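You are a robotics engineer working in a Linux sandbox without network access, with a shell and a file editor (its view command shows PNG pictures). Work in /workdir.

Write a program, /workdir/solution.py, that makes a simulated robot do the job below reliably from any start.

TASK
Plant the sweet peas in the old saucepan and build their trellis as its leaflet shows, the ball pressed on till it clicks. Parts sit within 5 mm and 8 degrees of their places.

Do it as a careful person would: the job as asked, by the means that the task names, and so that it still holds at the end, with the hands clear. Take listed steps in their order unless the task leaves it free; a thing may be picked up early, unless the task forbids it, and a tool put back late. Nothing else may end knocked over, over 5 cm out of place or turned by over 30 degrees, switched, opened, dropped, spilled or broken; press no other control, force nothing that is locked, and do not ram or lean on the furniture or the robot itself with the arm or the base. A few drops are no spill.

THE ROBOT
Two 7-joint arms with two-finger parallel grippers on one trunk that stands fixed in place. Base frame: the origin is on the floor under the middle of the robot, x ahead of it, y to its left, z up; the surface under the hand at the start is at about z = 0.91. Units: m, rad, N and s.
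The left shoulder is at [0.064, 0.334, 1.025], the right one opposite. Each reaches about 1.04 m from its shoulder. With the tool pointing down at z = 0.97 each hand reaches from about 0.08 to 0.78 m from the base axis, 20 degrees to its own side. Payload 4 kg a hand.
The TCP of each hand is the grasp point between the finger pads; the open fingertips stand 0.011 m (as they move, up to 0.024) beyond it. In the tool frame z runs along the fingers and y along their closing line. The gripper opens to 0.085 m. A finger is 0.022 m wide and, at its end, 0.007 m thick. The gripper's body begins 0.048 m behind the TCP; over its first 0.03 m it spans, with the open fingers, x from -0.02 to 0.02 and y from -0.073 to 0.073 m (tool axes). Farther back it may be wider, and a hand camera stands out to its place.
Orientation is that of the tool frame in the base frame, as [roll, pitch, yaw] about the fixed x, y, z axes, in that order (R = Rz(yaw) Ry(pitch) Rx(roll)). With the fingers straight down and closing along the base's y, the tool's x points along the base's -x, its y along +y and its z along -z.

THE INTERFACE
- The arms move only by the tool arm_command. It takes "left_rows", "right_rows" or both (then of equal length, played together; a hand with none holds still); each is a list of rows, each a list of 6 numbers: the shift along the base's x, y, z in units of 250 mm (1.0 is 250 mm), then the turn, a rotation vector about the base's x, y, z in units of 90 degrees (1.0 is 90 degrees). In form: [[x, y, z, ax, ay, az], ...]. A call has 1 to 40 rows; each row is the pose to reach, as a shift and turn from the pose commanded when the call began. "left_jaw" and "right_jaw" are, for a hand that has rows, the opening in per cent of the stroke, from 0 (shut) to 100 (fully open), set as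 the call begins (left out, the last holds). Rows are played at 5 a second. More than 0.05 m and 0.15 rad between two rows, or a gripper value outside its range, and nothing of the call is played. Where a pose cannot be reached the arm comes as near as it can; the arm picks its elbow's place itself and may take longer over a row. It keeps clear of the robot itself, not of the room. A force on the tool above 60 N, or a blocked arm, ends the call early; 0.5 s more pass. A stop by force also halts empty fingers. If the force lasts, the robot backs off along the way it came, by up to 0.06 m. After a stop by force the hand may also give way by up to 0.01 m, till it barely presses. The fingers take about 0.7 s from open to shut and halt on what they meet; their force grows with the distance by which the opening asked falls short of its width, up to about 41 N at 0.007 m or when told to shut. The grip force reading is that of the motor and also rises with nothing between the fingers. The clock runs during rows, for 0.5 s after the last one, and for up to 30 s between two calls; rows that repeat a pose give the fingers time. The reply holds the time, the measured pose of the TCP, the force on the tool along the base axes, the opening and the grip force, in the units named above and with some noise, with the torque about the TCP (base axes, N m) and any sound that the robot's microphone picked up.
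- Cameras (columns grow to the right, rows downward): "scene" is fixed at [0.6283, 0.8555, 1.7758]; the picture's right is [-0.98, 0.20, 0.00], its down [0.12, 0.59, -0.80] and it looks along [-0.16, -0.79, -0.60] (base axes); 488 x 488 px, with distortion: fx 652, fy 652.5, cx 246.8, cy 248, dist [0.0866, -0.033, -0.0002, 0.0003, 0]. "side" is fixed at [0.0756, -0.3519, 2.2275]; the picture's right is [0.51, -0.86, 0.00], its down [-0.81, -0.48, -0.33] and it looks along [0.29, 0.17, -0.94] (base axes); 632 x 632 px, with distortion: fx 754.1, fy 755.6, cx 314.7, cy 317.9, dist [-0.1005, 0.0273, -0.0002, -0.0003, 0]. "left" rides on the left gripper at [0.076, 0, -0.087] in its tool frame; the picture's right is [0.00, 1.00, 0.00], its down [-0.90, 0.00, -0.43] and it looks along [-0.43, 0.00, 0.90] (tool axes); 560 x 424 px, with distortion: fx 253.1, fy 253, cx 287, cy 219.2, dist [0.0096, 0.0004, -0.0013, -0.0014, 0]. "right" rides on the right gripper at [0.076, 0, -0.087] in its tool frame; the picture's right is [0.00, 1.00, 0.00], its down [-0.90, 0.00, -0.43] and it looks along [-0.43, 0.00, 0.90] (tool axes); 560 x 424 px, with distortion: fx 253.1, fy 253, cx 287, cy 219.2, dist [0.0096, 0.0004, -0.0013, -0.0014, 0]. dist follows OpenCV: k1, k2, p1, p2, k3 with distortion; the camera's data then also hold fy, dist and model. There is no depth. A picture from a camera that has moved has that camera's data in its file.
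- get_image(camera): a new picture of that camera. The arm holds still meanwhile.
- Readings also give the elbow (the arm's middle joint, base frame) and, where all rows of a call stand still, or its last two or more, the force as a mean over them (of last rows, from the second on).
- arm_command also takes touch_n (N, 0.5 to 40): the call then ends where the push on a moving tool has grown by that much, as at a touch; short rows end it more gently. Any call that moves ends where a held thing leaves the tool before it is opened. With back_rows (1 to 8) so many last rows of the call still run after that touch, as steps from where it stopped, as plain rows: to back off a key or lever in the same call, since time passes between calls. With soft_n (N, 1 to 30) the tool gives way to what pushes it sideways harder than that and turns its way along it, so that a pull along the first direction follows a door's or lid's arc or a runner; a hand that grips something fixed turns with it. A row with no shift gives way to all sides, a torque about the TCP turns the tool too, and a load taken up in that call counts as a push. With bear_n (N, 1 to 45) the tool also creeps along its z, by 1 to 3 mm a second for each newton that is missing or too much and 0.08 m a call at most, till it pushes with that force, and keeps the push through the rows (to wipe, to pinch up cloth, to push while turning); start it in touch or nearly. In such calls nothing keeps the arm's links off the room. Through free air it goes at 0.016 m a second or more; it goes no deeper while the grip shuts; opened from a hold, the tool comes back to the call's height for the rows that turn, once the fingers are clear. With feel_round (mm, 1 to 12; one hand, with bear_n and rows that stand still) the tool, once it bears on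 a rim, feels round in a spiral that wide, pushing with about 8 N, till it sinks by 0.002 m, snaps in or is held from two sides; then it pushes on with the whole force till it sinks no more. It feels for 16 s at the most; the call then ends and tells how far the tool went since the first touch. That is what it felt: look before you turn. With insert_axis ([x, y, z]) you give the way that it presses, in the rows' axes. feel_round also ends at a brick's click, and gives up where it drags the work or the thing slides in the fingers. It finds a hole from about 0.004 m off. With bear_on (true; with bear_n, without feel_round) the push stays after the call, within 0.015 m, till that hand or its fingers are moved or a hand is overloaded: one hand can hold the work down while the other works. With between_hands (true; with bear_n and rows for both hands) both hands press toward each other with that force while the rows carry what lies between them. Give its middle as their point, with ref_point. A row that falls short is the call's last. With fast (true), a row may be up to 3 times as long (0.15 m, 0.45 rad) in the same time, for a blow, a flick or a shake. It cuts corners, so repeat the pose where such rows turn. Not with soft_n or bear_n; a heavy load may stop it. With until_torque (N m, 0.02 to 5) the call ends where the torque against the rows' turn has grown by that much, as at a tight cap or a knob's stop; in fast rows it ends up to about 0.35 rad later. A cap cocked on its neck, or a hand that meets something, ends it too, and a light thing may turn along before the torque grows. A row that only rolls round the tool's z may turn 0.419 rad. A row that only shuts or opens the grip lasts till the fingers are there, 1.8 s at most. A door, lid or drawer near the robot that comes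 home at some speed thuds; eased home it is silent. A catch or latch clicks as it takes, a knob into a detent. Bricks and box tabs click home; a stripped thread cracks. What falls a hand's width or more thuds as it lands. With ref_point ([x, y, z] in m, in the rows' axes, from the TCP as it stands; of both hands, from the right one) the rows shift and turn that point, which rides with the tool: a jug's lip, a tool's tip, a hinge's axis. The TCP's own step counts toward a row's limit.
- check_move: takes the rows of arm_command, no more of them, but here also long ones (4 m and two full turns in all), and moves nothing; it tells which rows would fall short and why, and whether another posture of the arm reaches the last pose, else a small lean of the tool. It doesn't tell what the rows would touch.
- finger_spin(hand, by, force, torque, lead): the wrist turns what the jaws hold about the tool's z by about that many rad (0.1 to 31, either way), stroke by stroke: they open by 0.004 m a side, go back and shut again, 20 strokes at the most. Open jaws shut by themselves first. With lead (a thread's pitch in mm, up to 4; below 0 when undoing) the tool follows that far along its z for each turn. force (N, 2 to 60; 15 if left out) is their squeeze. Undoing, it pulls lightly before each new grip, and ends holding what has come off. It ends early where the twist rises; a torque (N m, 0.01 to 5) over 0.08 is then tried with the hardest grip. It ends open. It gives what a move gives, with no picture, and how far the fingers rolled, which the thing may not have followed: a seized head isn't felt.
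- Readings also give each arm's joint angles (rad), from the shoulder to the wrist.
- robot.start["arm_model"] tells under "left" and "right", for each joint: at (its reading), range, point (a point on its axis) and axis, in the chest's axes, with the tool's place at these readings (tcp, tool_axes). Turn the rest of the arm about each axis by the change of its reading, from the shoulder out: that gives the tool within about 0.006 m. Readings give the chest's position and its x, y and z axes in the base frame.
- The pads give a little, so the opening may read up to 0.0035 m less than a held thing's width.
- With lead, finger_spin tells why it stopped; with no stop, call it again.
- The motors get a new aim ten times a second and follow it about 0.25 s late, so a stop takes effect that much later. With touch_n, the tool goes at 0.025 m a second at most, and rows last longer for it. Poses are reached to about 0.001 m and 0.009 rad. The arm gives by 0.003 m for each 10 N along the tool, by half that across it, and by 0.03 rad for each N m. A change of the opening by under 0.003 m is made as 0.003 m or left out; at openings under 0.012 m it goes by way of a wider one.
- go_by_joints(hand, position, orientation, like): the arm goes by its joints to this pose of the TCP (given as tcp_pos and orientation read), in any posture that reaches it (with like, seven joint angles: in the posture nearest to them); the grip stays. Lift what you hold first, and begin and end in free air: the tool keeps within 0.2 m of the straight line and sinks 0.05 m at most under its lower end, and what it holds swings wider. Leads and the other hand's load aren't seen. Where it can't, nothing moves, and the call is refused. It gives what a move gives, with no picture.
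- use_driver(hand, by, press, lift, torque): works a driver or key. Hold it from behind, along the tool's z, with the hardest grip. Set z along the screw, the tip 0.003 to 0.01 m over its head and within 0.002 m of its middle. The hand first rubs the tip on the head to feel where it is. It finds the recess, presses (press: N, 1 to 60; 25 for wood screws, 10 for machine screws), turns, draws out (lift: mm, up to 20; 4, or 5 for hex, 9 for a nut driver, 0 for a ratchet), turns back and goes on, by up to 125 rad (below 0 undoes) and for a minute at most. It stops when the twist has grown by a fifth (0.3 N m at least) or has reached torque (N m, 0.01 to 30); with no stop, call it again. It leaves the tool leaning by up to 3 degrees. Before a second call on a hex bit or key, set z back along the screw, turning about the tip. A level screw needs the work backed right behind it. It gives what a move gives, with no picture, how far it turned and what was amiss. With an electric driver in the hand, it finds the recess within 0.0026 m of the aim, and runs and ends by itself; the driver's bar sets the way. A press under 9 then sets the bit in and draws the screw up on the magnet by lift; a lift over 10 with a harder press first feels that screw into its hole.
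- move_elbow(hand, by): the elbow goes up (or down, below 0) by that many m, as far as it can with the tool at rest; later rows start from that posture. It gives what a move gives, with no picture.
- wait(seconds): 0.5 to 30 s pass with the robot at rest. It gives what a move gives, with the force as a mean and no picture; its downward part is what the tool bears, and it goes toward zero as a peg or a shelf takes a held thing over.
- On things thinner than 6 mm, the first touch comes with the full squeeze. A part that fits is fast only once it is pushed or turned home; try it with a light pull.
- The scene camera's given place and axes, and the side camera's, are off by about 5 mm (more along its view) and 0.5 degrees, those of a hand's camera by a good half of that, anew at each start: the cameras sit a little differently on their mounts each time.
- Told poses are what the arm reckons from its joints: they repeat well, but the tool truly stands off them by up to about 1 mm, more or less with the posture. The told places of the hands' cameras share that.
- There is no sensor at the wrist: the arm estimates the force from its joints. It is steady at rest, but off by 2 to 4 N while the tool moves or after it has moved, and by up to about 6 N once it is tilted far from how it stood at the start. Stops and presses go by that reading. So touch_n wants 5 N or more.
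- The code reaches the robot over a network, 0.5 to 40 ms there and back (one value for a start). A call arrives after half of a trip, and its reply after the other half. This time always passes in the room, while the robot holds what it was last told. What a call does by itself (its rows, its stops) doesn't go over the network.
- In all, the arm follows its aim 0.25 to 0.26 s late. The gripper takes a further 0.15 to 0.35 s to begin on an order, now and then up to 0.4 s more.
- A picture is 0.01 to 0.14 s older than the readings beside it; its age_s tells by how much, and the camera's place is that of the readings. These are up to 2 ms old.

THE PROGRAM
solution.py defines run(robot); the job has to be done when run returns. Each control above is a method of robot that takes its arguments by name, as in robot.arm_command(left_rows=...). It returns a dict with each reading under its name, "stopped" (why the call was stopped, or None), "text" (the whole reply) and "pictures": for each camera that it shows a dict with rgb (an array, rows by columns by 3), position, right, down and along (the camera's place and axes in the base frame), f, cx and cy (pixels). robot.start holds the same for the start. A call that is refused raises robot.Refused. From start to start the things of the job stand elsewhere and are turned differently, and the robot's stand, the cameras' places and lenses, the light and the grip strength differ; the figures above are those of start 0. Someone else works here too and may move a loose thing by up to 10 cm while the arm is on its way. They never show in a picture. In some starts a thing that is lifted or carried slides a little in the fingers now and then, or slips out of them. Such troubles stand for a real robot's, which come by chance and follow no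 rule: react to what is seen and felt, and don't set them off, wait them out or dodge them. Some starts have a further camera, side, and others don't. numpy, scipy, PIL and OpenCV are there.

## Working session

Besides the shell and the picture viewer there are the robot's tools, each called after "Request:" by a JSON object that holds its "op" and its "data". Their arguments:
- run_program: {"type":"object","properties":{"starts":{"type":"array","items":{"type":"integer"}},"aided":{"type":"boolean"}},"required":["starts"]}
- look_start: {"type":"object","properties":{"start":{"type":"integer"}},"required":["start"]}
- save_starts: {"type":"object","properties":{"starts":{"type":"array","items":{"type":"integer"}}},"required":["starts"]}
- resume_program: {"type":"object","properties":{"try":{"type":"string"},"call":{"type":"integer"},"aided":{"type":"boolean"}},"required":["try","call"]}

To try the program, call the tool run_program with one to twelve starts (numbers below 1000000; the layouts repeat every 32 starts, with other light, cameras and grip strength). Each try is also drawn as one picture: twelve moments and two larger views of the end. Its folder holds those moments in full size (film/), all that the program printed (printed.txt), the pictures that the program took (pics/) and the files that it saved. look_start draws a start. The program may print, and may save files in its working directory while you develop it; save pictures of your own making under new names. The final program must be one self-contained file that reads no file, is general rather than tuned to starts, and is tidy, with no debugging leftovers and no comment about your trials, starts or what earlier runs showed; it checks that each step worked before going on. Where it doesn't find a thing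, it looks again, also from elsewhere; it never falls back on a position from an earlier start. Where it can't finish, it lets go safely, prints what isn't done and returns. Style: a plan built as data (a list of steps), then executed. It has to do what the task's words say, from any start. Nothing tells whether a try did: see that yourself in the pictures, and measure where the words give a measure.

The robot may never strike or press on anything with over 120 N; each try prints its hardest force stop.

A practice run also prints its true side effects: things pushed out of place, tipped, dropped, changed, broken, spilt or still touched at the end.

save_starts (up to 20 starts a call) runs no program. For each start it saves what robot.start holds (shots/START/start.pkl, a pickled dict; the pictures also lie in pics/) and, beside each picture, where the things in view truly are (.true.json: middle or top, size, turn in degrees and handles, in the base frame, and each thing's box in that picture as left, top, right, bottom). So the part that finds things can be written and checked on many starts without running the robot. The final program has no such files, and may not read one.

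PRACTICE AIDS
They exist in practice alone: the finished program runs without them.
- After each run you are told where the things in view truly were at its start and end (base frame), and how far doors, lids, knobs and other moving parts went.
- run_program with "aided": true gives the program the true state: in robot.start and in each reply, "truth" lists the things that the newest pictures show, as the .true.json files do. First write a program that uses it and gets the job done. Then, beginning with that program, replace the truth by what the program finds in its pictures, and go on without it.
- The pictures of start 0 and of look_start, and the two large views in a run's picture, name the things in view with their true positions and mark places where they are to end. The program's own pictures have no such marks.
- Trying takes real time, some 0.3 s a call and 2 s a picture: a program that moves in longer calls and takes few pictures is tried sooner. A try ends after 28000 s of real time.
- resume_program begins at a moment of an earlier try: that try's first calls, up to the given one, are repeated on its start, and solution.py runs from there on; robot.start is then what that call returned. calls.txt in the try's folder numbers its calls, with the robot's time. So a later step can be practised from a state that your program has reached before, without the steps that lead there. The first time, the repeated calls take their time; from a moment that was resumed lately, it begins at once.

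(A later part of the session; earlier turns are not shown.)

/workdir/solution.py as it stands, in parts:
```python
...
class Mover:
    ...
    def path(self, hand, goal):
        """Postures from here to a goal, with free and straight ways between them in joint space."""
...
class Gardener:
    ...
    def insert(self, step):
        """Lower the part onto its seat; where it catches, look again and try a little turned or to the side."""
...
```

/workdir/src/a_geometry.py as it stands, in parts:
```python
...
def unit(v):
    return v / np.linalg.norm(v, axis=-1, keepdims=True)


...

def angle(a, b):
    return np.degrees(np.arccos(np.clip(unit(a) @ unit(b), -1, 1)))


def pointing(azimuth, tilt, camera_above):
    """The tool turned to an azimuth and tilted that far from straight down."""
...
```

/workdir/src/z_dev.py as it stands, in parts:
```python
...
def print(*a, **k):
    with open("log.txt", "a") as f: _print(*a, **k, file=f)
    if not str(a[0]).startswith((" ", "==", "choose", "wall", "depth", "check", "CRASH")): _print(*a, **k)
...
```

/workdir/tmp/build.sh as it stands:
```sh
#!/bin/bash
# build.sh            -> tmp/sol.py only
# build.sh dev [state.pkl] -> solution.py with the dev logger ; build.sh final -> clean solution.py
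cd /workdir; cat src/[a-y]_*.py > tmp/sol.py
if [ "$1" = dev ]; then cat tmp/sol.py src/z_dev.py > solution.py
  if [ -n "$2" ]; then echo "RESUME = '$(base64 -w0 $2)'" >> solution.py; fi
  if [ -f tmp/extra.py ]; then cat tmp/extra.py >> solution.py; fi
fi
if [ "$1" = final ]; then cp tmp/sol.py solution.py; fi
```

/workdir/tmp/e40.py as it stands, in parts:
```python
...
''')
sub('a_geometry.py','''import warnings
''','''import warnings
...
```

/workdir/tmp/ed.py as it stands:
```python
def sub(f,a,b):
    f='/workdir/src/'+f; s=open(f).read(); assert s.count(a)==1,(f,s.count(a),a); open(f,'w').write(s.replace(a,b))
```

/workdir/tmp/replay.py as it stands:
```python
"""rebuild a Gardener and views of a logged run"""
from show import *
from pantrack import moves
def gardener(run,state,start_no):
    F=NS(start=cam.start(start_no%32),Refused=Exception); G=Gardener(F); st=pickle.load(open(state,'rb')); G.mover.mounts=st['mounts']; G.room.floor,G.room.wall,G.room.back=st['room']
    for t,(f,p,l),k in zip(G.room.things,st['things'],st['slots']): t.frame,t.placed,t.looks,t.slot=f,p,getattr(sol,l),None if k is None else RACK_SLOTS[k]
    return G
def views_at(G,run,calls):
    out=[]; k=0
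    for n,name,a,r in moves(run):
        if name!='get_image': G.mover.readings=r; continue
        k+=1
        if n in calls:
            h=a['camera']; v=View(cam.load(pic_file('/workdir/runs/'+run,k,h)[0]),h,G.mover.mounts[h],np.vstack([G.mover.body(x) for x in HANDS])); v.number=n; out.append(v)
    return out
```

```bash
cd /workdir; cat src/c_vision.py; bash tmp/build.sh; python3 - <<'E'
import ast,re,collections
src=open('/workdir/tmp/sol.py').read()
t=ast.parse(src)
names=[]
for n in ast.walk(t):
    if isinstance(n,(ast.FunctionDef,ast.ClassDef)): names.append(n.name)
    if isinstance(n,ast.Name) and isinstance(n.ctx,ast.Store): names.append(n.id)
    if isinstance(n,ast.Attribute) and isinstance(n.ctx,ast.Store): names.append(n.attr)
    if isinstance(n,ast.arg): names.append(n.arg)
    if isinstance(n,(ast.Import,ast.ImportFrom)):
        names+= [a.asname or a.name for a in n.names]
loads=collections.Counter()
for n in ast.walk(t):
    if isinstance(n,ast.Name) and isinstance(n.ctx,ast.Load): loads[n.id]+=1
    if isinstance(n,ast.Attribute) and isinstance(n.ctx,ast.Load): loads[n.attr]+=1
print('unused:',sorted({n for n in names if not loads[n]}))
# per-function unused locals
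for f in ast.walk(t):
    if isinstance(f,ast.FunctionDef):
        st={n.id for n in ast.walk(f) if isinstance(n,ast.Name) and isinstance(n.ctx,ast.Store)}|{a.arg for a in f.args.args}
        ld={n.id for n in ast.walk(f) if isinstance(n,ast.Name) and isinstance(n.ctx,ast.Load)}
        u=st-ld-{'_','self'}
        if u: print(f.name,u)
print(len(src.splitlines()), max(map(len,src.splitlines())))
print(re.findall(r'\n\n\n\n+',src))
E
```

```text
# ---------------------------------------------------------------- seeing

# colour: (hue, half width of the hues, least saturation)
HUES = {"brown": (28, 13, 0.15), "wood": (28, 7, 0.33), "straw": (44, 10, 0.27), "brass": (46, 8, 0.32),
        "yellow": (48, 12, 0.42), "green": (108, 30, 0.24), "blue": (217, 20, 0.26)}


def ramp(value, middle, width):
    return np.clip((value - middle) / width + 0.5, 0, 1)


def sample(image, uv, outside=0):
    uv = np.asarray(uv, np.float32)
    return cv2.remap(image, uv[..., 0], uv[..., 1], cv2.INTER_LINEAR, borderValue=outside)


def camera_pose(picture):
    axes = np.array([picture["right"], picture["down"], picture["along"]], float).T
    return pose(picture["position"], Rotation.from_matrix(axes).as_matrix())


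class View:
    """One picture, with its camera's pose and the part of it that the robot does not cover."""

    def __init__(self, picture, hand, correction, spheres):
        self.hand = hand
        self.told = camera_pose(picture)
        self.frame = self.told @ correction
        self.focal = np.array([picture["f"], picture.get("fy", picture["f"])])
        self.centre = np.array([picture["cx"], picture["cy"]])
        self.dist = np.asarray(picture.get("dist", np.zeros(5)), float)
        image = cv2.GaussianBlur(np.asarray(picture["rgb"], np.float32), (0, 0), 0.7)
        usable = image[(image.min(2) > 25) & (image.max(2) < 245)]
        self.image = image / np.median(usable / usable.mean(1, keepdims=True), 0)
        self.hsv = cv2.cvtColor(self.image / 255, cv2.COLOR_RGB2HSV)
        self.maps = {}
        self.free = self.uncovered(spheres)
        self.depth = np.full(self.free.shape, 9.0, np.float32)

    def rays(self, uv):
        """Directions of these pixels in the base frame."""
        lens = np.array([[self.focal[0], 0, self.centre[0]], [0, self.focal[1], self.centre[1]], [0, 0, 1]])
        flat = cv2.undistortPoints(np.reshape(uv, (-1, 1, 2)).astype(float), lens, self.dist)[:, 0]
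        return unit(np.c_[flat, np.ones(len(flat))]) @ self.frame[:3, :3].T

    def uncovered(self, spheres):
        height, width = self.image.shape[:2]
        grid = np.stack(np.meshgrid(np.arange(1.5, width, 4), np.arange(1.5, height, 4)), -1)
        towards = spheres[:, :3] - self.frame[:3, 3]
        distance, radius = np.linalg.norm(towards, axis=1), spheres[:, 3] + 0.001
        apart = distance > radius + 0.005
        limit = np.sqrt(distance[apart] ** 2 - radius[apart] ** 2)
        hidden = (self.rays(grid).astype(np.float32) @ towards[apart].T.astype(np.float32) > limit).any(1)
        free = cv2.resize(np.float32(~hidden).reshape(grid.shape[:2]), (width, height))
        return cv2.erode(np.float32(free > 0.5), np.ones((7, 7)), borderValue=0)

    def project(self, points, frame=None):
        local = place(inverse(self.frame if frame is None else frame), points)
        depth = local[..., 2]
        x, y = np.clip(local[..., :2] / np.maximum(depth, 0.01)[..., None], -2, 2).T
        k1, k2, p1, p2, k3 = self.dist
        r2 = x * x + y * y
        scale = 1 + r2 * (k1 + r2 * (k2 + r2 * k3))
        bent = np.array([x * scale + 2 * p1 * x * y + p2 * (r2 + 2 * x * x),
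                         y * scale + p1 * (r2 + 2 * y * y) + 2 * p2 * x * y]).T
        return np.where(depth[..., None] > 0.01, bent * self.focal + self.centre, -999.0), depth

    def colour(self, name):
        """How much each pixel looks like this colour; white and black count relative to their neighbours."""
        if name not in self.maps:
            hue, saturation, value = self.hsv.transpose(2, 0, 1)
            if name == "white":
                result = np.log(self.image.min(2) + 12) / 1.1
            elif name == "black":
                result = -np.log(self.image.mean(2) + 6) / 0.9
            else:
                middle, width, least = HUES[name]
                off = np.abs((hue - middle + 180) % 360 - 180)
                result = ramp(width, off, 0.7 * width) * ramp(saturation, least, 0.2) * ramp(value, 0.06, 0.05)
            self.maps[name] = result.astype(np.float32)
        return self.maps[name]

    def heed(self, things):
        """Note how far off these things are at each pixel, for they hide what lies behind them."""
        height, width = np.array(self.free.shape) // 3 + 1
        nearest = np.full((height, width), 9.0, np.float32)
        for thing in things:
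            uv, depth = self.project(place(thing.frame, thing.shape.cloud))
            u, v = np.floor(uv / 3).astype(int).T
            inside = (u >= 0) & (u < width) & (v >= 0) & (v < height)
            np.minimum.at(nearest, (v[inside], u[inside]), depth[inside])
        self.depth = cv2.resize(cv2.erode(nearest, np.ones((3, 3))), None, fx=3, fy=3, interpolation=cv2.INTER_NEAREST)

    def shows(self, uv, depth):
        return sample(self.free, uv) * (sample(self.depth, uv) > np.asarray(depth) - 0.012)


def outline(shape, frame, view, camera):
    """Points on a shape's outline in a view (in the shape's frame), their outward normals and colours."""
    covered = np.zeros(view.free.shape, np.uint8)
    points, normals, colours = [np.zeros((0, 3))], [np.zeros((0, 2))], []
    for colour, corners in shape.pieces:
        uv, depth = view.project(place(frame, corners), camera)
        if depth.min() < 0.02:
            continue
        hull = cv2.convexHull(uv.astype(np.float32), returnPoints=False)[:, 0]
        after = np.roll(hull, -1)
        sides = uv[after] - uv[hull]
        lengths = np.linalg.norm(sides, axis=1) + 1e-9
        marks = np.arange(1.0, lengths.sum(), 2.0)
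        side = np.searchsorted(np.cumsum(lengths), marks)
        share = ((np.cumsum(lengths)[side] - marks) / lengths[side])[:, None]
        points.append(corners[hull[side]] * share + corners[after[side]] * (1 - share))
        normals.append(sides[side, ::-1] * (1, -1) / lengths[side, None])
        colours += [colour] * len(side)
        cv2.fillConvexPoly(covered, np.round(uv[hull] * 16).astype(np.int32), 255, shift=4)
    points, normals, colours = np.vstack(points), np.vstack(normals), np.array(colours)
    if len(points):
        uv, depth = view.project(place(frame, points), camera)
        keep = (sample(covered, [uv + 2.2 * normals])[0] < 40) & (view.shows([uv], [depth])[0] > 0.9)
        points, normals, colours = points[keep], normals[keep], colours[keep]
    return points, normals, colours


def edges(view, uv, normals, colours, reach):
    """How far along each normal (pixels) the colour really ends, and how clearly."""
    offsets = np.arange(-reach - 2.5, reach + 2.6, 0.5)
    lines = uv[:, None] + offsets[:, None] * normals[:, None]
    likeness = np.zeros(lines.shape[:2], np.float32)
    for name in set(colours):
        likeness[colours == name] = sample(view.colour(name), lines[colours == name])
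    inside = (likeness[:, :-10] + likeness[:, 2:-8]) / 2
    beyond = (likeness[:, 10:] + likeness[:, 8:-2]) / 2
    free = sample(view.free, lines)
    step = np.clip(inside - beyond, 0, 1) * np.minimum(free[:, :-10], free[:, 10:])
    pixels = sample(view.image, lines)
    slope = np.linalg.norm(pixels[:, 4:] - pixels[:, :-4], axis=2)
    before, at, behind = slope[:, 2:-4], slope[:, 3:-3], slope[:, 4:-2]
    peak = (at >= before) & (at > behind)
    score = step * peak * np.sqrt(at) * np.exp(-0.5 * (offsets[5:-5] / reach) ** 2)
    best = np.arange(len(uv)), score.argmax(1)
    bend = np.minimum(before[best] + behind[best] - 2 * at[best], -1e-6)
    found = offsets[5:-5][best[1]] + 0.25 * (before[best] - behind[best]) / bend
    return found, np.where(score[best] > 0, ramp(step[best], 0.25, 0.3), 0)


@dataclass
class Guess:
    """Where a shape is thought to be, how sure that is (shift and turn in a pivot's axes), and how well it fits."""
    shape: Shape
    frame: np.ndarray
    doubt: tuple
    pivot: np.ndarray = None
    match: list = field(default_factory=list)
    count: list = field(default_factory=list)

    @property
    def quality(self):
        """The best share of the outline that one view confirms."""
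        return max([m / max(c, 30) for m, c in zip(self.match, self.count)], default=0.0)

    @property
    def share(self):
        """The share of the outline that all views together confirm."""
        return sum(self.match) / (sum(self.count) + 20)


POSTURE_DOUBT = (0.0006, 0.0006, 0.0006, 0.002, 0.002, 0.002)
MOUNT_DOUBT = (0.004, 0.004, 0.004, 0.008, 0.008, 0.008)
COARSE, FINE = (10, 6, 4, 2.5, 2.5), (4, 4, 2.5)       # how far off (pixels) an edge is looked for, round by round


def fit(guesses, views, reaches=COARSE, calibrate=False):
    """Move the guesses till their outlines lie on the pictures' edges. Returns the cameras' mount corrections."""
    first_view, first_mount = 6 * len(guesses), 6 * (len(guesses) + len(views))
    first_blur = first_mount + 6 * len(HANDS)
    doubt = np.concatenate([g.doubt for g in guesses] + [POSTURE_DOUBT] * len(views)
                           + [np.multiply(MOUNT_DOUBT, 1 if calibrate else 1e-3)] * len(HANDS)
                           + [[0.3] * (len(guesses) * len(views))])
    state = np.zeros(len(doubt))
    starts = [g.frame for g in guesses]
    pivots = [pose(g.frame[:3, 3]) if g.pivot is None else g.pivot for g in guesses]

    def camera(j):
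        mount = first_mount + 6 * HANDS.index(views[j].hand)
        own = first_view + 6 * j
        return views[j].frame @ twist(state[mount:mount + 6] + state[own:own + 6]), own, mount

    for reach in reaches:
        marks = []
        for (i, guess), (j, view) in product(enumerate(guesses), enumerate(views)):
            points, normals, colours = outline(guess.shape, guess.frame, view, camera(j)[0])
            if len(points):
                uv = view.project(place(guess.frame, points), camera(j)[0])[0]
                found, clear = edges(view, uv, normals, colours, reach * guess.shape.rough ** 0.7 // 0.5 * 0.5)
                marks.append((i, j, points, normals, (uv * normals).sum(1) + found, clear))
        for _ in range(4):
            normal, gradient = np.diag(doubt ** -2.0), -state / doubt ** 2
            for guess in guesses:
                guess.match, guess.count = [0.0] * len(views), [0] * len(views)
            for i, j, points, normals, wanted, clear in marks:
                guess, (frame, own, mount) = guesses[i], camera(j)
                blur = first_blur + i * len(views) + j
                world = place(guess.frame, points)
                local = place(inverse(frame), world)
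                miss = wanted - (views[j].project(world, frame)[0] * normals).sum(1) - state[blur]
                pull = normals * views[j].focal / local[:, 2:]
                pull = np.c_[pull, -(pull * local[:, :2]).sum(1) / local[:, 2]]
                pivot = pivots[i] @ pose(state[6 * i:6 * i + 3])
                at_pivot = pull @ frame[:3, :3].T @ pivot[:3, :3]
                rows = np.zeros((len(points), len(state)))
                rows[:, 6 * i:6 * i + 6] = np.c_[at_pivot, np.cross(place(inverse(pivot), world), at_pivot)]
                rows[:, own:own + 6] = rows[:, mount:mount + 6] = -np.c_[pull, np.cross(local, pull)]
                rows[:, blur] = 1
                spread = 0.22 * reach * guess.shape.rough
                weight = clear / (1 + (miss / spread) ** 2) ** 2 / (spread + 0.3) ** 2 / guess.shape.rough
                normal += rows.T @ (rows * weight[:, None])
                gradient += rows.T @ (weight * miss)
                guess.match[j] = float((clear * (np.abs(miss) < 1.2 * guess.shape.rough)).sum())
                guess.count[j] = len(points)
            state += np.linalg.solve(normal, gradient)
            for i, guess in enumerate(guesses):
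                guess.frame = pivots[i] @ twist(state[6 * i:6 * i + 6]) @ inverse(pivots[i]) @ starts[i]
    return {hand: twist(state[first_mount + 6 * k:first_mount + 6 * k + 6]) for k, hand in enumerate(HANDS)}


def probes(shape, frame):
    """Points in a resting shape and just beside it, as (colour, point, weight)."""
    random = np.random.default_rng(1)
    cloud = place(frame, shape.cloud)
    around = cloud[random.integers(len(cloud), size=1500)] + [polar(0.009, a) for a in random.uniform(0, 360, 1500)]
    around = around[cKDTree(cloud[:, :2]).query(around[:, :2])[0] > 0.006]
    result = []
    for colour, pieces in shape.inner.items():
        inner = thin_out(place(frame, np.vstack(pieces)), 0.002)
        outer = around[cKDTree(inner).query(around)[0] < 0.017]
        for points, sign in ((inner, 1), (outer, -1)):
            points = points[random.permutation(len(points))[:70]]
            result += [(colour, point, sign / len(points) / len(shape.inner)) for point in points]
    return result


def search(shape, rests, yaws, views, area, number=4):
    """The likeliest poses of a shape that rests in one of these ways, as (score, pose), the best first."""
    cell, layer = 0.003, 0.008
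    (x0, x1), (y0, y1) = area
    xs, ys = np.arange(x0, x1, cell), np.arange(y0, y1, cell)
    reach = int(max(np.linalg.norm(place(rest, shape.sparse)[:, :2], axis=1).max() for rest in rests) / cell) + 8
    grid = np.stack(np.meshgrid(x0 + cell * np.arange(-reach, len(xs) + reach),
                                y0 + cell * np.arange(-reach, len(ys) + reach), indexing="ij"), -1)
    layers = {}

    def seen_at(colour, level):
        if (colour, level) not in layers:
            total, weight = 0, 0
            for view in views:
                uv, depth = view.project(np.dstack([grid, np.full(grid.shape[:2], level * layer)]))
                likeness = view.colour(colour)
                if colour not in HUES:
                    likeness = np.clip(1.5 * (likeness - cv2.GaussianBlur(likeness, (0, 0), 12)), 0, 0.8)
                free = view.shows(uv, depth)
                total, weight = total + free * sample(likeness, uv), weight + free
            layers[colour, level] = total / np.maximum(weight + 0.3, 1)
        return layers[colour, level]

    best, choice = np.full((len(xs), len(ys)), -1.0), np.zeros((len(xs), len(ys)), int)
    frames = []
    for rest in rests:
        marks = probes(shape, rest)
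        for yaw in yaws:
            score = np.zeros(best.shape, np.float32)
            points = place(turn(Z, yaw), [point for _, point, _ in marks])
            for (colour, _, weight), (x, y, z) in zip(marks, points):
                i, j = reach + round(x / cell), reach + round(y / cell)
                score += weight * seen_at(colour, round(z / layer))[i:i + len(xs), j:j + len(ys)]
            choice[score > best] = len(frames)
            best = np.maximum(best, score)
            frames.append(turn(Z, yaw) @ rest)
    found = []
    for _ in range(number):
        i, j = np.unravel_index(best.argmax(), best.shape)
        found.append((float(best[i, j]), shifted(frames[choice[i, j]], (xs[i], ys[j], 0))))
        best[max(i - 11, 0):i + 12, max(j - 11, 0):j + 12] = -1
    return found


def search_fingers(shape, pads, frame, views, number=3):
    """The likeliest poses of a shape that may have slid or turned between two pads (y is their closing line)."""
    steps = np.arange(-0.024, 0.025, 0.003)
    slides = np.array(list(product(steps, [0], steps))) @ pads[:3, :3].T
    turned = [pads @ turn(Y, degrees) @ inverse(pads) @ frame for degrees in range(-90, 91, 3)]
    scores, seen = np.zeros((2, len(turned), len(slides)))
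    for (k, candidate), view in product(enumerate(turned), views):
        points, normals, colours = (values[::4] for values in outline(shape, candidate, view, view.frame))
        for name in set(colours):
            uv = view.project(place(candidate, points[colours == name]) + slides[:, None])[0]
            inner, outer = uv - 3 * normals[colours == name], uv + 3 * normals[colours == name]
            free = sample(view.free, inner) * sample(view.free, outer)
            step = sample(view.colour(name), inner) - sample(view.colour(name), outer)
            scores[k] += (free * np.clip(step, 0, 0.7)).sum(1)
            seen[k] += free.sum(1)
    scores, found = scores / (seen + 15), []
    for _ in range(number):
        k, best = np.unravel_index(scores.argmax(), scores.shape)
        found.append(shifted(turned[k], slides[best]))
        scores[max(k - 2, 0):k + 3, np.linalg.norm(slides - slides[best], axis=1) < 0.005] = -1
    return found
unused: ['_', '__init__', '__post_init__', 'angle', 'run']
2036 120
[]
```

```bash
cd /workdir; grep -n "angle(" src/*.py tmp/sum.py tmp/fake.py tmp/replay.py | head; python3 - <<'E'
import sys; sys.path.insert(0,'tmp')
from ed import sub
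old='''def angle(a, b):
    return np.degrees(np.arccos(np.clip(unit(a) @ unit(b), -1, 1)))


'''
sub('a_geometry.py', old, '')
s=open('src/z_dev.py').read()
open('src/z_dev.py','w').write('\n\n'+old+s.lstrip('\n'))
E
bash tmp/build.sh final; python3 -c "import solution"; grep -n "^# ---" solution.py; grep -n -i "start [0-9]\|trial\|earlier run\|debug\|open(" solution.py; cat tmp/sum.py; ls runs | tail -3; ls runs/043_start295
```

```text
src/a_geometry.py:103:def angle(a, b):
src/z_dev.py:96:    tz = out[3].tool[:3, :3]; print(f"choose {out[0].name} {out[2]} aside {out[1]} leeway {s.room.leeway} w {out[3].width} tilt {angle(tz[:, 2], -Z):.0f} az {heading(tz[:, 2]):.0f} above {int(tz[2, 0] > 0)} at {out[0].frame[:3, 3]}")
src/z_dev.py:103:    if DEV["truth"]: print(f"  grip #{DEV['n']} moved {1000 * np.linalg.norm(place(out[0], t.shape.sparse) - place(h.in_tool, t.shape.sparse), axis=1).max():.1f} mytilt {angle(t.frame[:3, 2], Z):.0f}", versus(t))
tmp/fake.py:44:        o=ch(st); tz=o[3].tool[:3,:3]; F.next=o[3].width; G.log.append(f'[{o[2]} aside {int(o[1])} lee {G.room.leeway} w {o[3].width} tilt {angle(tz[:,2],-Z):.0f} cost {o[3].cost:.1f}]'); return o
42:# ---------------------------------------------------------------- geometry
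108:# ---------------------------------------------------------------- shapes
232:# ---------------------------------------------------------------- seeing
541:# ---------------------------------------------------------------- the robot's body
668:# ---------------------------------------------------------------- the room
753:# ---------------------------------------------------------------- moving
1126:# ---------------------------------------------------------------- the plan
1286:# ---------------------------------------------------------------- finding things
1553:# ---------------------------------------------------------------- the job
"""sum.py RUNPREFIX : events of each run"""
import glob,sys,re
for r in sorted(glob.glob(f'/workdir/runs/{sys.argv[1]}_*'),key=lambda r:int(r.split('start')[1])):
    L=open(r+'/log.txt').read().splitlines(); n=0; ev=[]; t=0
    for l in L:
        m=re.search(r'#(\d+) t(\d+)',l)
        if m: n,t=m.groups()
        if not l.startswith((' ','==','choose','wall')) : ev.append(f'#{n} '+re.sub(r"^Step '[^']*': ",'',l)[:90])
        if l.startswith('choose') and ('aside True' in l or 'leeway 0.0' in l): ev.append(f'#{n} ['+' '.join(l.split()[1:9])+']')
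    out=[]
    for e in ev:
        if out and out[-1].split(' ',1)[1].rstrip('+')==e.split(' ',1)[1]: out[-1]+='+'
        else: out.append(e)
    print(r.split('_')[-1],f't{t}',' | '.join(out)[:700])
043_start299
043_start301
043_start303
calls.txt
film
film.png
fit_051_survey_0.pkl
fit_057_confirm_1.pkl
fit_063_glance_2.pkl
fit_065_glance_3.pkl
fit_073_best_of_4.pkl
fit_073_best_of_5.pkl
fit_073_best_of_6.pkl
fit_073_best_of_7.pkl
fit_073_best_of_8.pkl
fit_073_measure_9.pkl
fit_076_best_of_10.pkl
fit_076_best_of_11.pkl
fit_076_best_of_12.pkl
fit_076_best_of_13.pkl
fit_076_best_of_14.pkl
fit_076_measure_15.pkl
fit_081_measure_16.pkl
fit_086_find_at_17.pkl
fit_086_find_at_18.pkl
fit_092_confirm_19.pkl
fit_097_glance_20.pkl
fit_099_glance_21.pkl
fit_104_best_of_22.pkl
fit_104_best_of_23.pkl
fit_104_best_of_24.pkl
fit_104_best_of_25.pkl
fit_104_best_of_26.pkl
fit_104_measure_27.pkl
fit_107_best_of_28.pkl
fit_107_best_of_29.pkl
fit_107_best_of_30.pkl
fit_107_best_of_31.pkl
fit_107_best_of_32.pkl
fit_107_measure_33.pkl
fit_112_measure_34.pkl
fit_117_find_at_35.pkl
fit_117_find_at_36.pkl
fit_121_confirm_37.pkl
fit_127_glance_38.pkl
fit_129_glance_39.pkl
fit_134_best_of_40.pkl
fit_134_best_of_41.pkl
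fit_134_best_of_42.pkl
fit_134_best_of_43.pkl
fit_134_best_of_44.pkl
fit_134_measure_45.pkl
fit_137_best_of_46.pkl
fit_137_best_of_47.pkl
fit_137_best_of_48.pkl
fit_137_best_of_49.pkl
fit_137_best_of_50.pkl
fit_137_measure_51.pkl
fit_142_measure_52.pkl
fit_147_find_at_53.pkl
fit_147_find_at_54.pkl
fit_157_confirm_55.pkl
fit_169_best_of_56.pkl
fit_169_best_of_57.pkl
fit_169_best_of_58.pkl
fit_169_best_of_59.pkl
fit_169_best_of_60.pkl
fit_169_best_of_61.pkl
fit_169_best_of_62.pkl
fit_169_best_of_63.pkl
fit_169_measure_64.pkl
fit_172_best_of_65.pkl
fit_172_best_of_66.pkl
fit_172_best_of_67.pkl
fit_172_best_of_68.pkl
fit_172_best_of_69.pkl
fit_172_best_of_70.pkl
fit_172_best_of_71.pkl
fit_172_best_of_72.pkl
fit_172_measure_73.pkl
fit_178_measure_74.pkl
fit_183_find_at_75.pkl
fit_183_find_at_76.pkl
fit_186_confirm_77.pkl
fit_191_glance_78.pkl
fit_194_glance_79.pkl
fit_199_best_of_80.pkl
fit_199_best_of_81.pkl
fit_199_best_of_82.pkl
fit_199_best_of_83.pkl
fit_199_best_of_84.pkl
fit_199_best_of_85.pkl
fit_199_best_of_86.pkl
fit_199_best_of_87.pkl
fit_199_measure_88.pkl
fit_202_best_of_89.pkl
fit_202_best_of_90.pkl
fit_202_best_of_91.pkl
fit_202_best_of_92.pkl
fit_202_best_of_93.pkl
fit_202_best_of_94.pkl
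fit_202_best_of_95.pkl
fit_202_best_of_96.pkl
fit_202_measure_97.pkl
fit_205_best_of_100.pkl
fit_205_best_of_101.pkl
fit_205_best_of_102.pkl
fit_205_best_of_103.pkl
fit_205_best_of_104.pkl
fit_205_best_of_105.pkl
fit_205_best_of_98.pkl
fit_205_best_of_99.pkl
fit_205_measure_106.pkl
fit_210_measure_107.pkl
fit_215_find_at_108.pkl
fit_215_find_at_109.pkl
fit_219_confirm_110.pkl
fit_224_glance_111.pkl
fit_227_glance_112.pkl
fit_234_best_of_113.pkl
fit_234_best_of_114.pkl
fit_234_best_of_115.pkl
fit_234_best_of_116.pkl
fit_234_best_of_117.pkl
fit_234_best_of_118.pkl
fit_234_best_of_119.pkl
fit_234_best_of_120.pkl
fit_234_measure_121.pkl
fit_237_best_of_122.pkl
fit_237_best_of_123.pkl
fit_237_best_of_124.pkl
fit_237_best_of_125.pkl
fit_237_best_of_126.pkl
fit_237_best_of_127.pkl
fit_237_best_of_128.pkl
fit_237_best_of_129.pkl
fit_237_measure_130.pkl
fit_242_measure_131.pkl
fit_247_find_at_132.pkl
fit_247_find_at_133.pkl
fit_252_confirm_134.pkl
fit_257_glance_135.pkl
fit_263_best_of_136.pkl
fit_263_best_of_137.pkl
fit_263_best_of_138.pkl
fit_263_best_of_139.pkl
fit_263_best_of_140.pkl
fit_263_best_of_141.pkl
fit_263_best_of_142.pkl
fit_263_best_of_143.pkl
fit_263_measure_144.pkl
fit_266_best_of_145.pkl
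fit_266_best_of_146.pkl
fit_266_best_of_147.pkl
fit_266_best_of_148.pkl
fit_266_best_of_149.pkl
fit_266_best_of_150.pkl
fit_266_best_of_151.pkl
fit_266_best_of_152.pkl
fit_266_measure_153.pkl
fit_269_best_of_154.pkl
fit_269_best_of_155.pkl
fit_269_best_of_156.pkl
fit_269_best_of_157.pkl
fit_269_best_of_158.pkl
fit_269_best_of_159.pkl
fit_269_best_of_160.pkl
fit_269_best_of_161.pkl
fit_269_measure_162.pkl
fit_274_measure_163.pkl
fit_279_find_at_164.pkl
fit_279_find_at_165.pkl
fit_282_confirm_166.pkl
fit_289_glance_167.pkl
fit_292_glance_168.pkl
fit_298_best_of_169.pkl
fit_298_best_of_170.pkl
fit_298_best_of_171.pkl
fit_298_best_of_172.pkl
fit_298_best_of_173.pkl
fit_298_best_of_174.pkl
fit_298_best_of_175.pkl
fit_298_best_of_176.pkl
fit_298_best_of_177.pkl
fit_298_best_of_178.pkl
fit_298_best_of_179.pkl
fit_298_best_of_180.pkl
fit_298_best_of_181.pkl
fit_298_best_of_182.pkl
fit_298_best_of_183.pkl
fit_298_best_of_184.pkl
fit_298_measure_185.pkl
fit_301_best_of_186.pkl
fit_301_best_of_187.pkl
fit_301_best_of_188.pkl
fit_301_best_of_189.pkl
fit_301_best_of_190.pkl
fit_301_best_of_191.pkl
fit_301_best_of_192.pkl
fit_301_best_of_193.pkl
fit_301_best_of_194.pkl
fit_301_best_of_195.pkl
fit_301_best_of_196.pkl
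fit_301_best_of_197.pkl
fit_301_best_of_198.pkl
fit_301_best_of_199.pkl
fit_301_best_of_200.pkl
fit_301_best_of_201.pkl
fit_301_measure_202.pkl
fit_306_best_of_203.pkl
fit_306_best_of_204.pkl
fit_306_best_of_205.pkl
fit_306_best_of_206.pkl
fit_306_best_of_207.pkl
fit_306_best_of_208.pkl
fit_306_best_of_209.pkl
fit_306_best_of_210.pkl
fit_306_best_of_211.pkl
fit_306_best_of_212.pkl
fit_306_best_of_213.pkl
fit_306_best_of_214.pkl
fit_306_best_of_215.pkl
fit_306_best_of_216.pkl
fit_306_best_of_217.pkl
fit_306_best_of_218.pkl
fit_306_measure_219.pkl
fit_311_find_at_220.pkl
fit_311_find_at_221.pkl
fit_317_confirm_222.pkl
fit_330_best_of_223.pkl
fit_330_best_of_224.pkl
fit_330_best_of_225.pkl
fit_330_best_of_226.pkl
fit_330_best_of_227.pkl
fit_330_best_of_228.pkl
fit_330_best_of_229.pkl
fit_330_best_of_230.pkl
fit_330_best_of_231.pkl
fit_330_best_of_232.pkl
fit_330_best_of_233.pkl
fit_330_best_of_234.pkl
fit_330_best_of_235.pkl
fit_330_best_of_236.pkl
fit_330_best_of_237.pkl
fit_330_best_of_238.pkl
fit_330_measure_239.pkl
fit_333_best_of_240.pkl
fit_333_best_of_241.pkl
fit_333_best_of_242.pkl
fit_333_best_of_243.pkl
fit_333_best_of_244.pkl
fit_333_best_of_245.pkl
fit_333_best_of_246.pkl
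fit_333_best_of_247.pkl
fit_333_best_of_248.pkl
fit_333_best_of_249.pkl
fit_333_best_of_250.pkl
fit_333_best_of_251.pkl
fit_333_best_of_252.pkl
fit_333_best_of_253.pkl
fit_333_best_of_254.pkl
fit_333_best_of_255.pkl
fit_333_measure_256.pkl
fit_336_best_of_257.pkl
fit_336_best_of_258.pkl
fit_336_best_of_259.pkl
fit_336_best_of_260.pkl
fit_336_best_of_261.pkl
fit_336_best_of_262.pkl
fit_336_best_of_263.pkl
fit_336_best_of_264.pkl
fit_336_best_of_265.pkl
fit_336_best_of_266.pkl
fit_336_best_of_267.pkl
fit_336_best_of_268.pkl
fit_336_best_of_269.pkl
fit_336_best_of_270.pkl
fit_336_best_of_271.pkl
fit_336_best_of_272.pkl
fit_336_measure_273.pkl
fit_341_best_of_274.pkl
fit_341_best_of_275.pkl
fit_341_best_of_276.pkl
fit_341_best_of_277.pkl
fit_341_best_of_278.pkl
fit_341_best_of_279.pkl
fit_341_best_of_280.pkl
fit_341_best_of_281.pkl
fit_341_best_of_282.pkl
fit_341_best_of_283.pkl
fit_341_best_of_284.pkl
fit_341_best_of_285.pkl
fit_341_best_of_286.pkl
fit_341_best_of_287.pkl
fit_341_best_of_288.pkl
fit_341_best_of_289.pkl
fit_341_measure_290.pkl
fit_346_find_at_291.pkl
fit_346_find_at_292.pkl
fit_354_confirm_293.pkl
fit_359_glance_294.pkl
fit_364_glance_295.pkl
fit_366_glance_296.pkl
fit_373_best_of_297.pkl
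fit_373_best_of_298.pkl
fit_373_best_of_299.pkl
fit_373_best_of_300.pkl
fit_373_best_of_301.pkl
fit_373_best_of_302.pkl
fit_373_best_of_303.pkl
fit_373_best_of_304.pkl
fit_373_measure_305.pkl
fit_376_best_of_306.pkl
fit_376_best_of_307.pkl
fit_376_best_of_308.pkl
fit_376_best_of_309.pkl
fit_376_best_of_310.pkl
fit_376_best_of_311.pkl
fit_376_best_of_312.pkl
fit_376_best_of_313.pkl
fit_376_measure_314.pkl
fit_381_best_of_315.pkl
fit_381_best_of_316.pkl
fit_381_best_of_317.pkl
fit_381_best_of_318.pkl
fit_381_best_of_319.pkl
fit_381_best_of_320.pkl
fit_381_best_of_321.pkl
fit_381_best_of_322.pkl
fit_381_measure_323.pkl
fit_386_find_at_324.pkl
fit_386_find_at_325.pkl
fit_392_confirm_326.pkl
fit_410_confirm_327.pkl
fit_413_confirm_328.pkl
fit_418_glance_329.pkl
fit_420_glance_330.pkl
fit_423_glance_331.pkl
fit_429_best_of_332.pkl
fit_429_best_of_333.pkl
fit_429_best_of_334.pkl
fit_429_best_of_335.pkl
fit_429_best_of_336.pkl
fit_429_best_of_337.pkl
fit_429_best_of_338.pkl
fit_429_best_of_339.pkl
fit_429_measure_340.pkl
fit_431_glance_341.pkl
fit_439_best_of_342.pkl
fit_439_best_of_343.pkl
fit_439_best_of_344.pkl
fit_439_best_of_345.pkl
fit_439_best_of_346.pkl
fit_439_best_of_347.pkl
fit_439_best_of_348.pkl
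fit_439_best_of_349.pkl
fit_439_measure_350.pkl
fit_442_best_of_351.pkl
fit_442_best_of_352.pkl
fit_442_best_of_353.pkl
fit_442_best_of_354.pkl
fit_442_best_of_355.pkl
fit_442_best_of_356.pkl
fit_442_best_of_357.pkl
fit_442_best_of_358.pkl
fit_442_measure_359.pkl
fit_447_best_of_360.pkl
fit_447_best_of_361.pkl
fit_447_best_of_362.pkl
fit_447_best_of_363.pkl
fit_447_best_of_364.pkl
fit_447_best_of_365.pkl
fit_447_best_of_366.pkl
fit_447_best_of_367.pkl
fit_447_measure_368.pkl
fit_451_best_of_369.pkl
fit_451_best_of_370.pkl
fit_451_best_of_371.pkl
fit_451_best_of_372.pkl
fit_451_best_of_373.pkl
fit_451_best_of_374.pkl
fit_451_best_of_375.pkl
fit_451_best_of_376.pkl
fit_451_measure_377.pkl
fit_456_best_of_378.pkl
fit_456_best_of_379.pkl
fit_456_best_of_380.pkl
fit_456_best_of_381.pkl
fit_456_best_of_382.pkl
fit_456_best_of_383.pkl
fit_456_best_of_384.pkl
fit_456_best_of_385.pkl
fit_456_measure_386.pkl
fit_460_best_of_387.pkl
fit_460_best_of_388.pkl
fit_460_best_of_389.pkl
fit_460_best_of_390.pkl
fit_460_best_of_391.pkl
fit_460_best_of_392.pkl
fit_460_best_of_393.pkl
fit_460_best_of_394.pkl
fit_460_measure_395.pkl
fit_465_best_of_396.pkl
fit_465_best_of_397.pkl
fit_465_best_of_398.pkl
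fit_465_best_of_399.pkl
fit_465_best_of_400.pkl
fit_465_best_of_401.pkl
fit_465_best_of_402.pkl
fit_465_best_of_403.pkl
fit_465_measure_404.pkl
fit_469_best_of_405.pkl
fit_469_best_of_406.pkl
fit_469_best_of_407.pkl
fit_469_best_of_408.pkl
fit_469_best_of_409.pkl
fit_469_best_of_410.pkl
fit_469_best_of_411.pkl
fit_469_best_of_412.pkl
fit_469_measure_413.pkl
fit_472_best_of_414.pkl
fit_472_best_of_415.pkl
fit_472_best_of_416.pkl
fit_472_best_of_417.pkl
fit_472_best_of_418.pkl
fit_472_best_of_419.pkl
fit_472_best_of_420.pkl
fit_472_best_of_421.pkl
fit_472_measure_422.pkl
fit_477_best_of_423.pkl
fit_477_best_of_424.pkl
fit_477_best_of_425.pkl
fit_477_best_of_426.pkl
fit_477_best_of_427.pkl
fit_477_best_of_428.pkl
fit_477_best_of_429.pkl
fit_477_best_of_430.pkl
fit_477_measure_431.pkl
fit_481_best_of_432.pkl
fit_481_best_of_433.pkl
fit_481_best_of_434.pkl
fit_481_best_of_435.pkl
fit_481_best_of_436.pkl
fit_481_best_of_437.pkl
fit_481_best_of_438.pkl
fit_481_best_of_439.pkl
fit_481_measure_440.pkl
fit_486_best_of_441.pkl
fit_486_best_of_442.pkl
fit_486_best_of_443.pkl
fit_486_best_of_444.pkl
fit_486_best_of_445.pkl
fit_486_best_of_446.pkl
fit_486_best_of_447.pkl
fit_486_best_of_448.pkl
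fit_486_measure_449.pkl
fit_490_best_of_450.pkl
fit_490_best_of_451.pkl
fit_490_best_of_452.pkl
fit_490_best_of_453.pkl
fit_490_best_of_454.pkl
fit_490_best_of_455.pkl
fit_490_best_of_456.pkl
fit_490_best_of_457.pkl
fit_490_measure_458.pkl
fit_495_best_of_459.pkl
fit_495_best_of_460.pkl
fit_495_best_of_461.pkl
fit_495_best_of_462.pkl
fit_495_best_of_463.pkl
fit_495_best_of_464.pkl
fit_495_best_of_465.pkl
fit_495_best_of_466.pkl
fit_495_measure_467.pkl
fit_497_glance_468.pkl
fit_502_best_of_469.pkl
fit_502_best_of_470.pkl
fit_502_best_of_471.pkl
fit_502_best_of_472.pkl
fit_502_best_of_473.pkl
fit_502_best_of_474.pkl
fit_502_best_of_475.pkl
fit_502_best_of_476.pkl
fit_502_measure_477.pkl
fit_507_best_of_478.pkl
fit_507_best_of_479.pkl
fit_507_best_of_480.pkl
fit_507_best_of_481.pkl
fit_507_best_of_482.pkl
fit_507_best_of_483.pkl
fit_507_best_of_484.pkl
fit_507_best_of_485.pkl
fit_507_measure_486.pkl
fit_510_best_of_487.pkl
fit_510_best_of_488.pkl
fit_510_best_of_489.pkl
fit_510_best_of_490.pkl
fit_510_best_of_491.pkl
fit_510_best_of_492.pkl
fit_510_best_of_493.pkl
fit_510_best_of_494.pkl
fit_510_measure_495.pkl
fit_515_best_of_496.pkl
fit_515_best_of_497.pkl
fit_515_best_of_498.pkl
fit_515_best_of_499.pkl
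fit_515_best_of_500.pkl
fit_515_best_of_501.pkl
fit_515_best_of_502.pkl
fit_515_best_of_503.pkl
fit_515_measure_504.pkl
fit_519_best_of_505.pkl
fit_519_best_of_506.pkl
fit_519_best_of_507.pkl
fit_519_best_of_508.pkl
fit_519_best_of_509.pkl
fit_519_best_of_510.pkl
fit_519_best_of_511.pkl
fit_519_best_of_512.pkl
fit_519_measure_513.pkl
fit_524_best_of_514.pkl
fit_524_best_of_515.pkl
fit_524_best_of_516.pkl
fit_524_best_of_517.pkl
fit_524_best_of_518.pkl
fit_524_best_of_519.pkl
fit_524_best_of_520.pkl
fit_524_best_of_521.pkl
fit_524_measure_522.pkl
fit_528_best_of_523.pkl
fit_528_best_of_524.pkl
fit_528_best_of_525.pkl
fit_528_best_of_526.pkl
fit_528_best_of_527.pkl
fit_528_best_of_528.pkl
fit_528_best_of_529.pkl
fit_528_best_of_530.pkl
fit_528_measure_531.pkl
fit_533_best_of_532.pkl
fit_533_best_of_533.pkl
fit_533_best_of_534.pkl
fit_533_best_of_535.pkl
fit_533_best_of_536.pkl
fit_533_best_of_537.pkl
fit_533_best_of_538.pkl
fit_533_best_of_539.pkl
fit_533_measure_540.pkl
fit_537_best_of_541.pkl
fit_537_best_of_542.pkl
fit_537_best_of_543.pkl
fit_537_best_of_544.pkl
fit_537_best_of_545.pkl
fit_537_best_of_546.pkl
fit_537_best_of_547.pkl
fit_537_best_of_548.pkl
fit_537_measure_549.pkl
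fit_540_best_of_550.pkl
fit_540_best_of_551.pkl
fit_540_best_of_552.pkl
fit_540_best_of_553.pkl
fit_540_best_of_554.pkl
fit_540_best_of_555.pkl
fit_540_best_of_556.pkl
fit_540_best_of_557.pkl
fit_540_measure_558.pkl
fit_545_best_of_559.pkl
fit_545_best_of_560.pkl
fit_545_best_of_561.pkl
fit_545_best_of_562.pkl
fit_545_best_of_563.pkl
fit_545_best_of_564.pkl
fit_545_best_of_565.pkl
fit_545_best_of_566.pkl
fit_545_measure_567.pkl
fit_549_best_of_568.pkl
fit_549_best_of_569.pkl
fit_549_best_of_570.pkl
fit_549_best_of_571.pkl
fit_549_best_of_572.pkl
fit_549_best_of_573.pkl
fit_549_best_of_574.pkl
fit_549_best_of_575.pkl
fit_549_measure_576.pkl
fit_554_best_of_577.pkl
fit_554_best_of_578.pkl
fit_554_best_of_579.pkl
fit_554_best_of_580.pkl
fit_554_best_of_581.pkl
fit_554_best_of_582.pkl
fit_554_best_of_583.pkl
fit_554_best_of_584.pkl
fit_554_measure_585.pkl
fit_558_best_of_586.pkl
fit_558_best_of_587.pkl
fit_558_best_of_588.pkl
fit_558_best_of_589.pkl
fit_558_best_of_590.pkl
fit_558_best_of_591.pkl
fit_558_best_of_592.pkl
fit_558_best_of_593.pkl
fit_558_measure_594.pkl
fit_563_best_of_595.pkl
fit_563_best_of_596.pkl
fit_563_best_of_597.pkl
fit_563_best_of_598.pkl
fit_563_best_of_599.pkl
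fit_563_best_of_600.pkl
fit_563_best_of_601.pkl
fit_563_best_of_602.pkl
fit_563_measure_603.pkl
fit_582_confirm_604.pkl
fit_587_confirm_605.pkl
fit_592_glance_606.pkl
fit_594_glance_607.pkl
fit_597_glance_608.pkl
fit_600_glance_609.pkl
fit_605_best_of_610.pkl
fit_605_best_of_611.pkl
fit_605_best_of_612.pkl
fit_605_best_of_613.pkl
fit_605_best_of_614.pkl
fit_605_best_of_615.pkl
fit_605_best_of_616.pkl
fit_605_best_of_617.pkl
fit_605_measure_618.pkl
fit_608_best_of_619.pkl
fit_608_best_of_620.pkl
fit_608_best_of_621.pkl
fit_608_best_of_622.pkl
fit_608_best_of_623.pkl
fit_608_best_of_624.pkl
fit_608_best_of_625.pkl
fit_608_best_of_626.pkl
fit_608_measure_627.pkl
fit_616_find_at_628.pkl
fit_616_find_at_629.pkl
log.txt
moves.pkl
pics
printed.txt
solution.py
state_117.pkl
state_147.pkl
state_183.pkl
state_215.pkl
state_247.pkl
state_279.pkl
state_311.pkl
state_346.pkl
state_386.pkl
state_53.pkl
state_582.pkl
state_616.pkl
state_86.pkl
```

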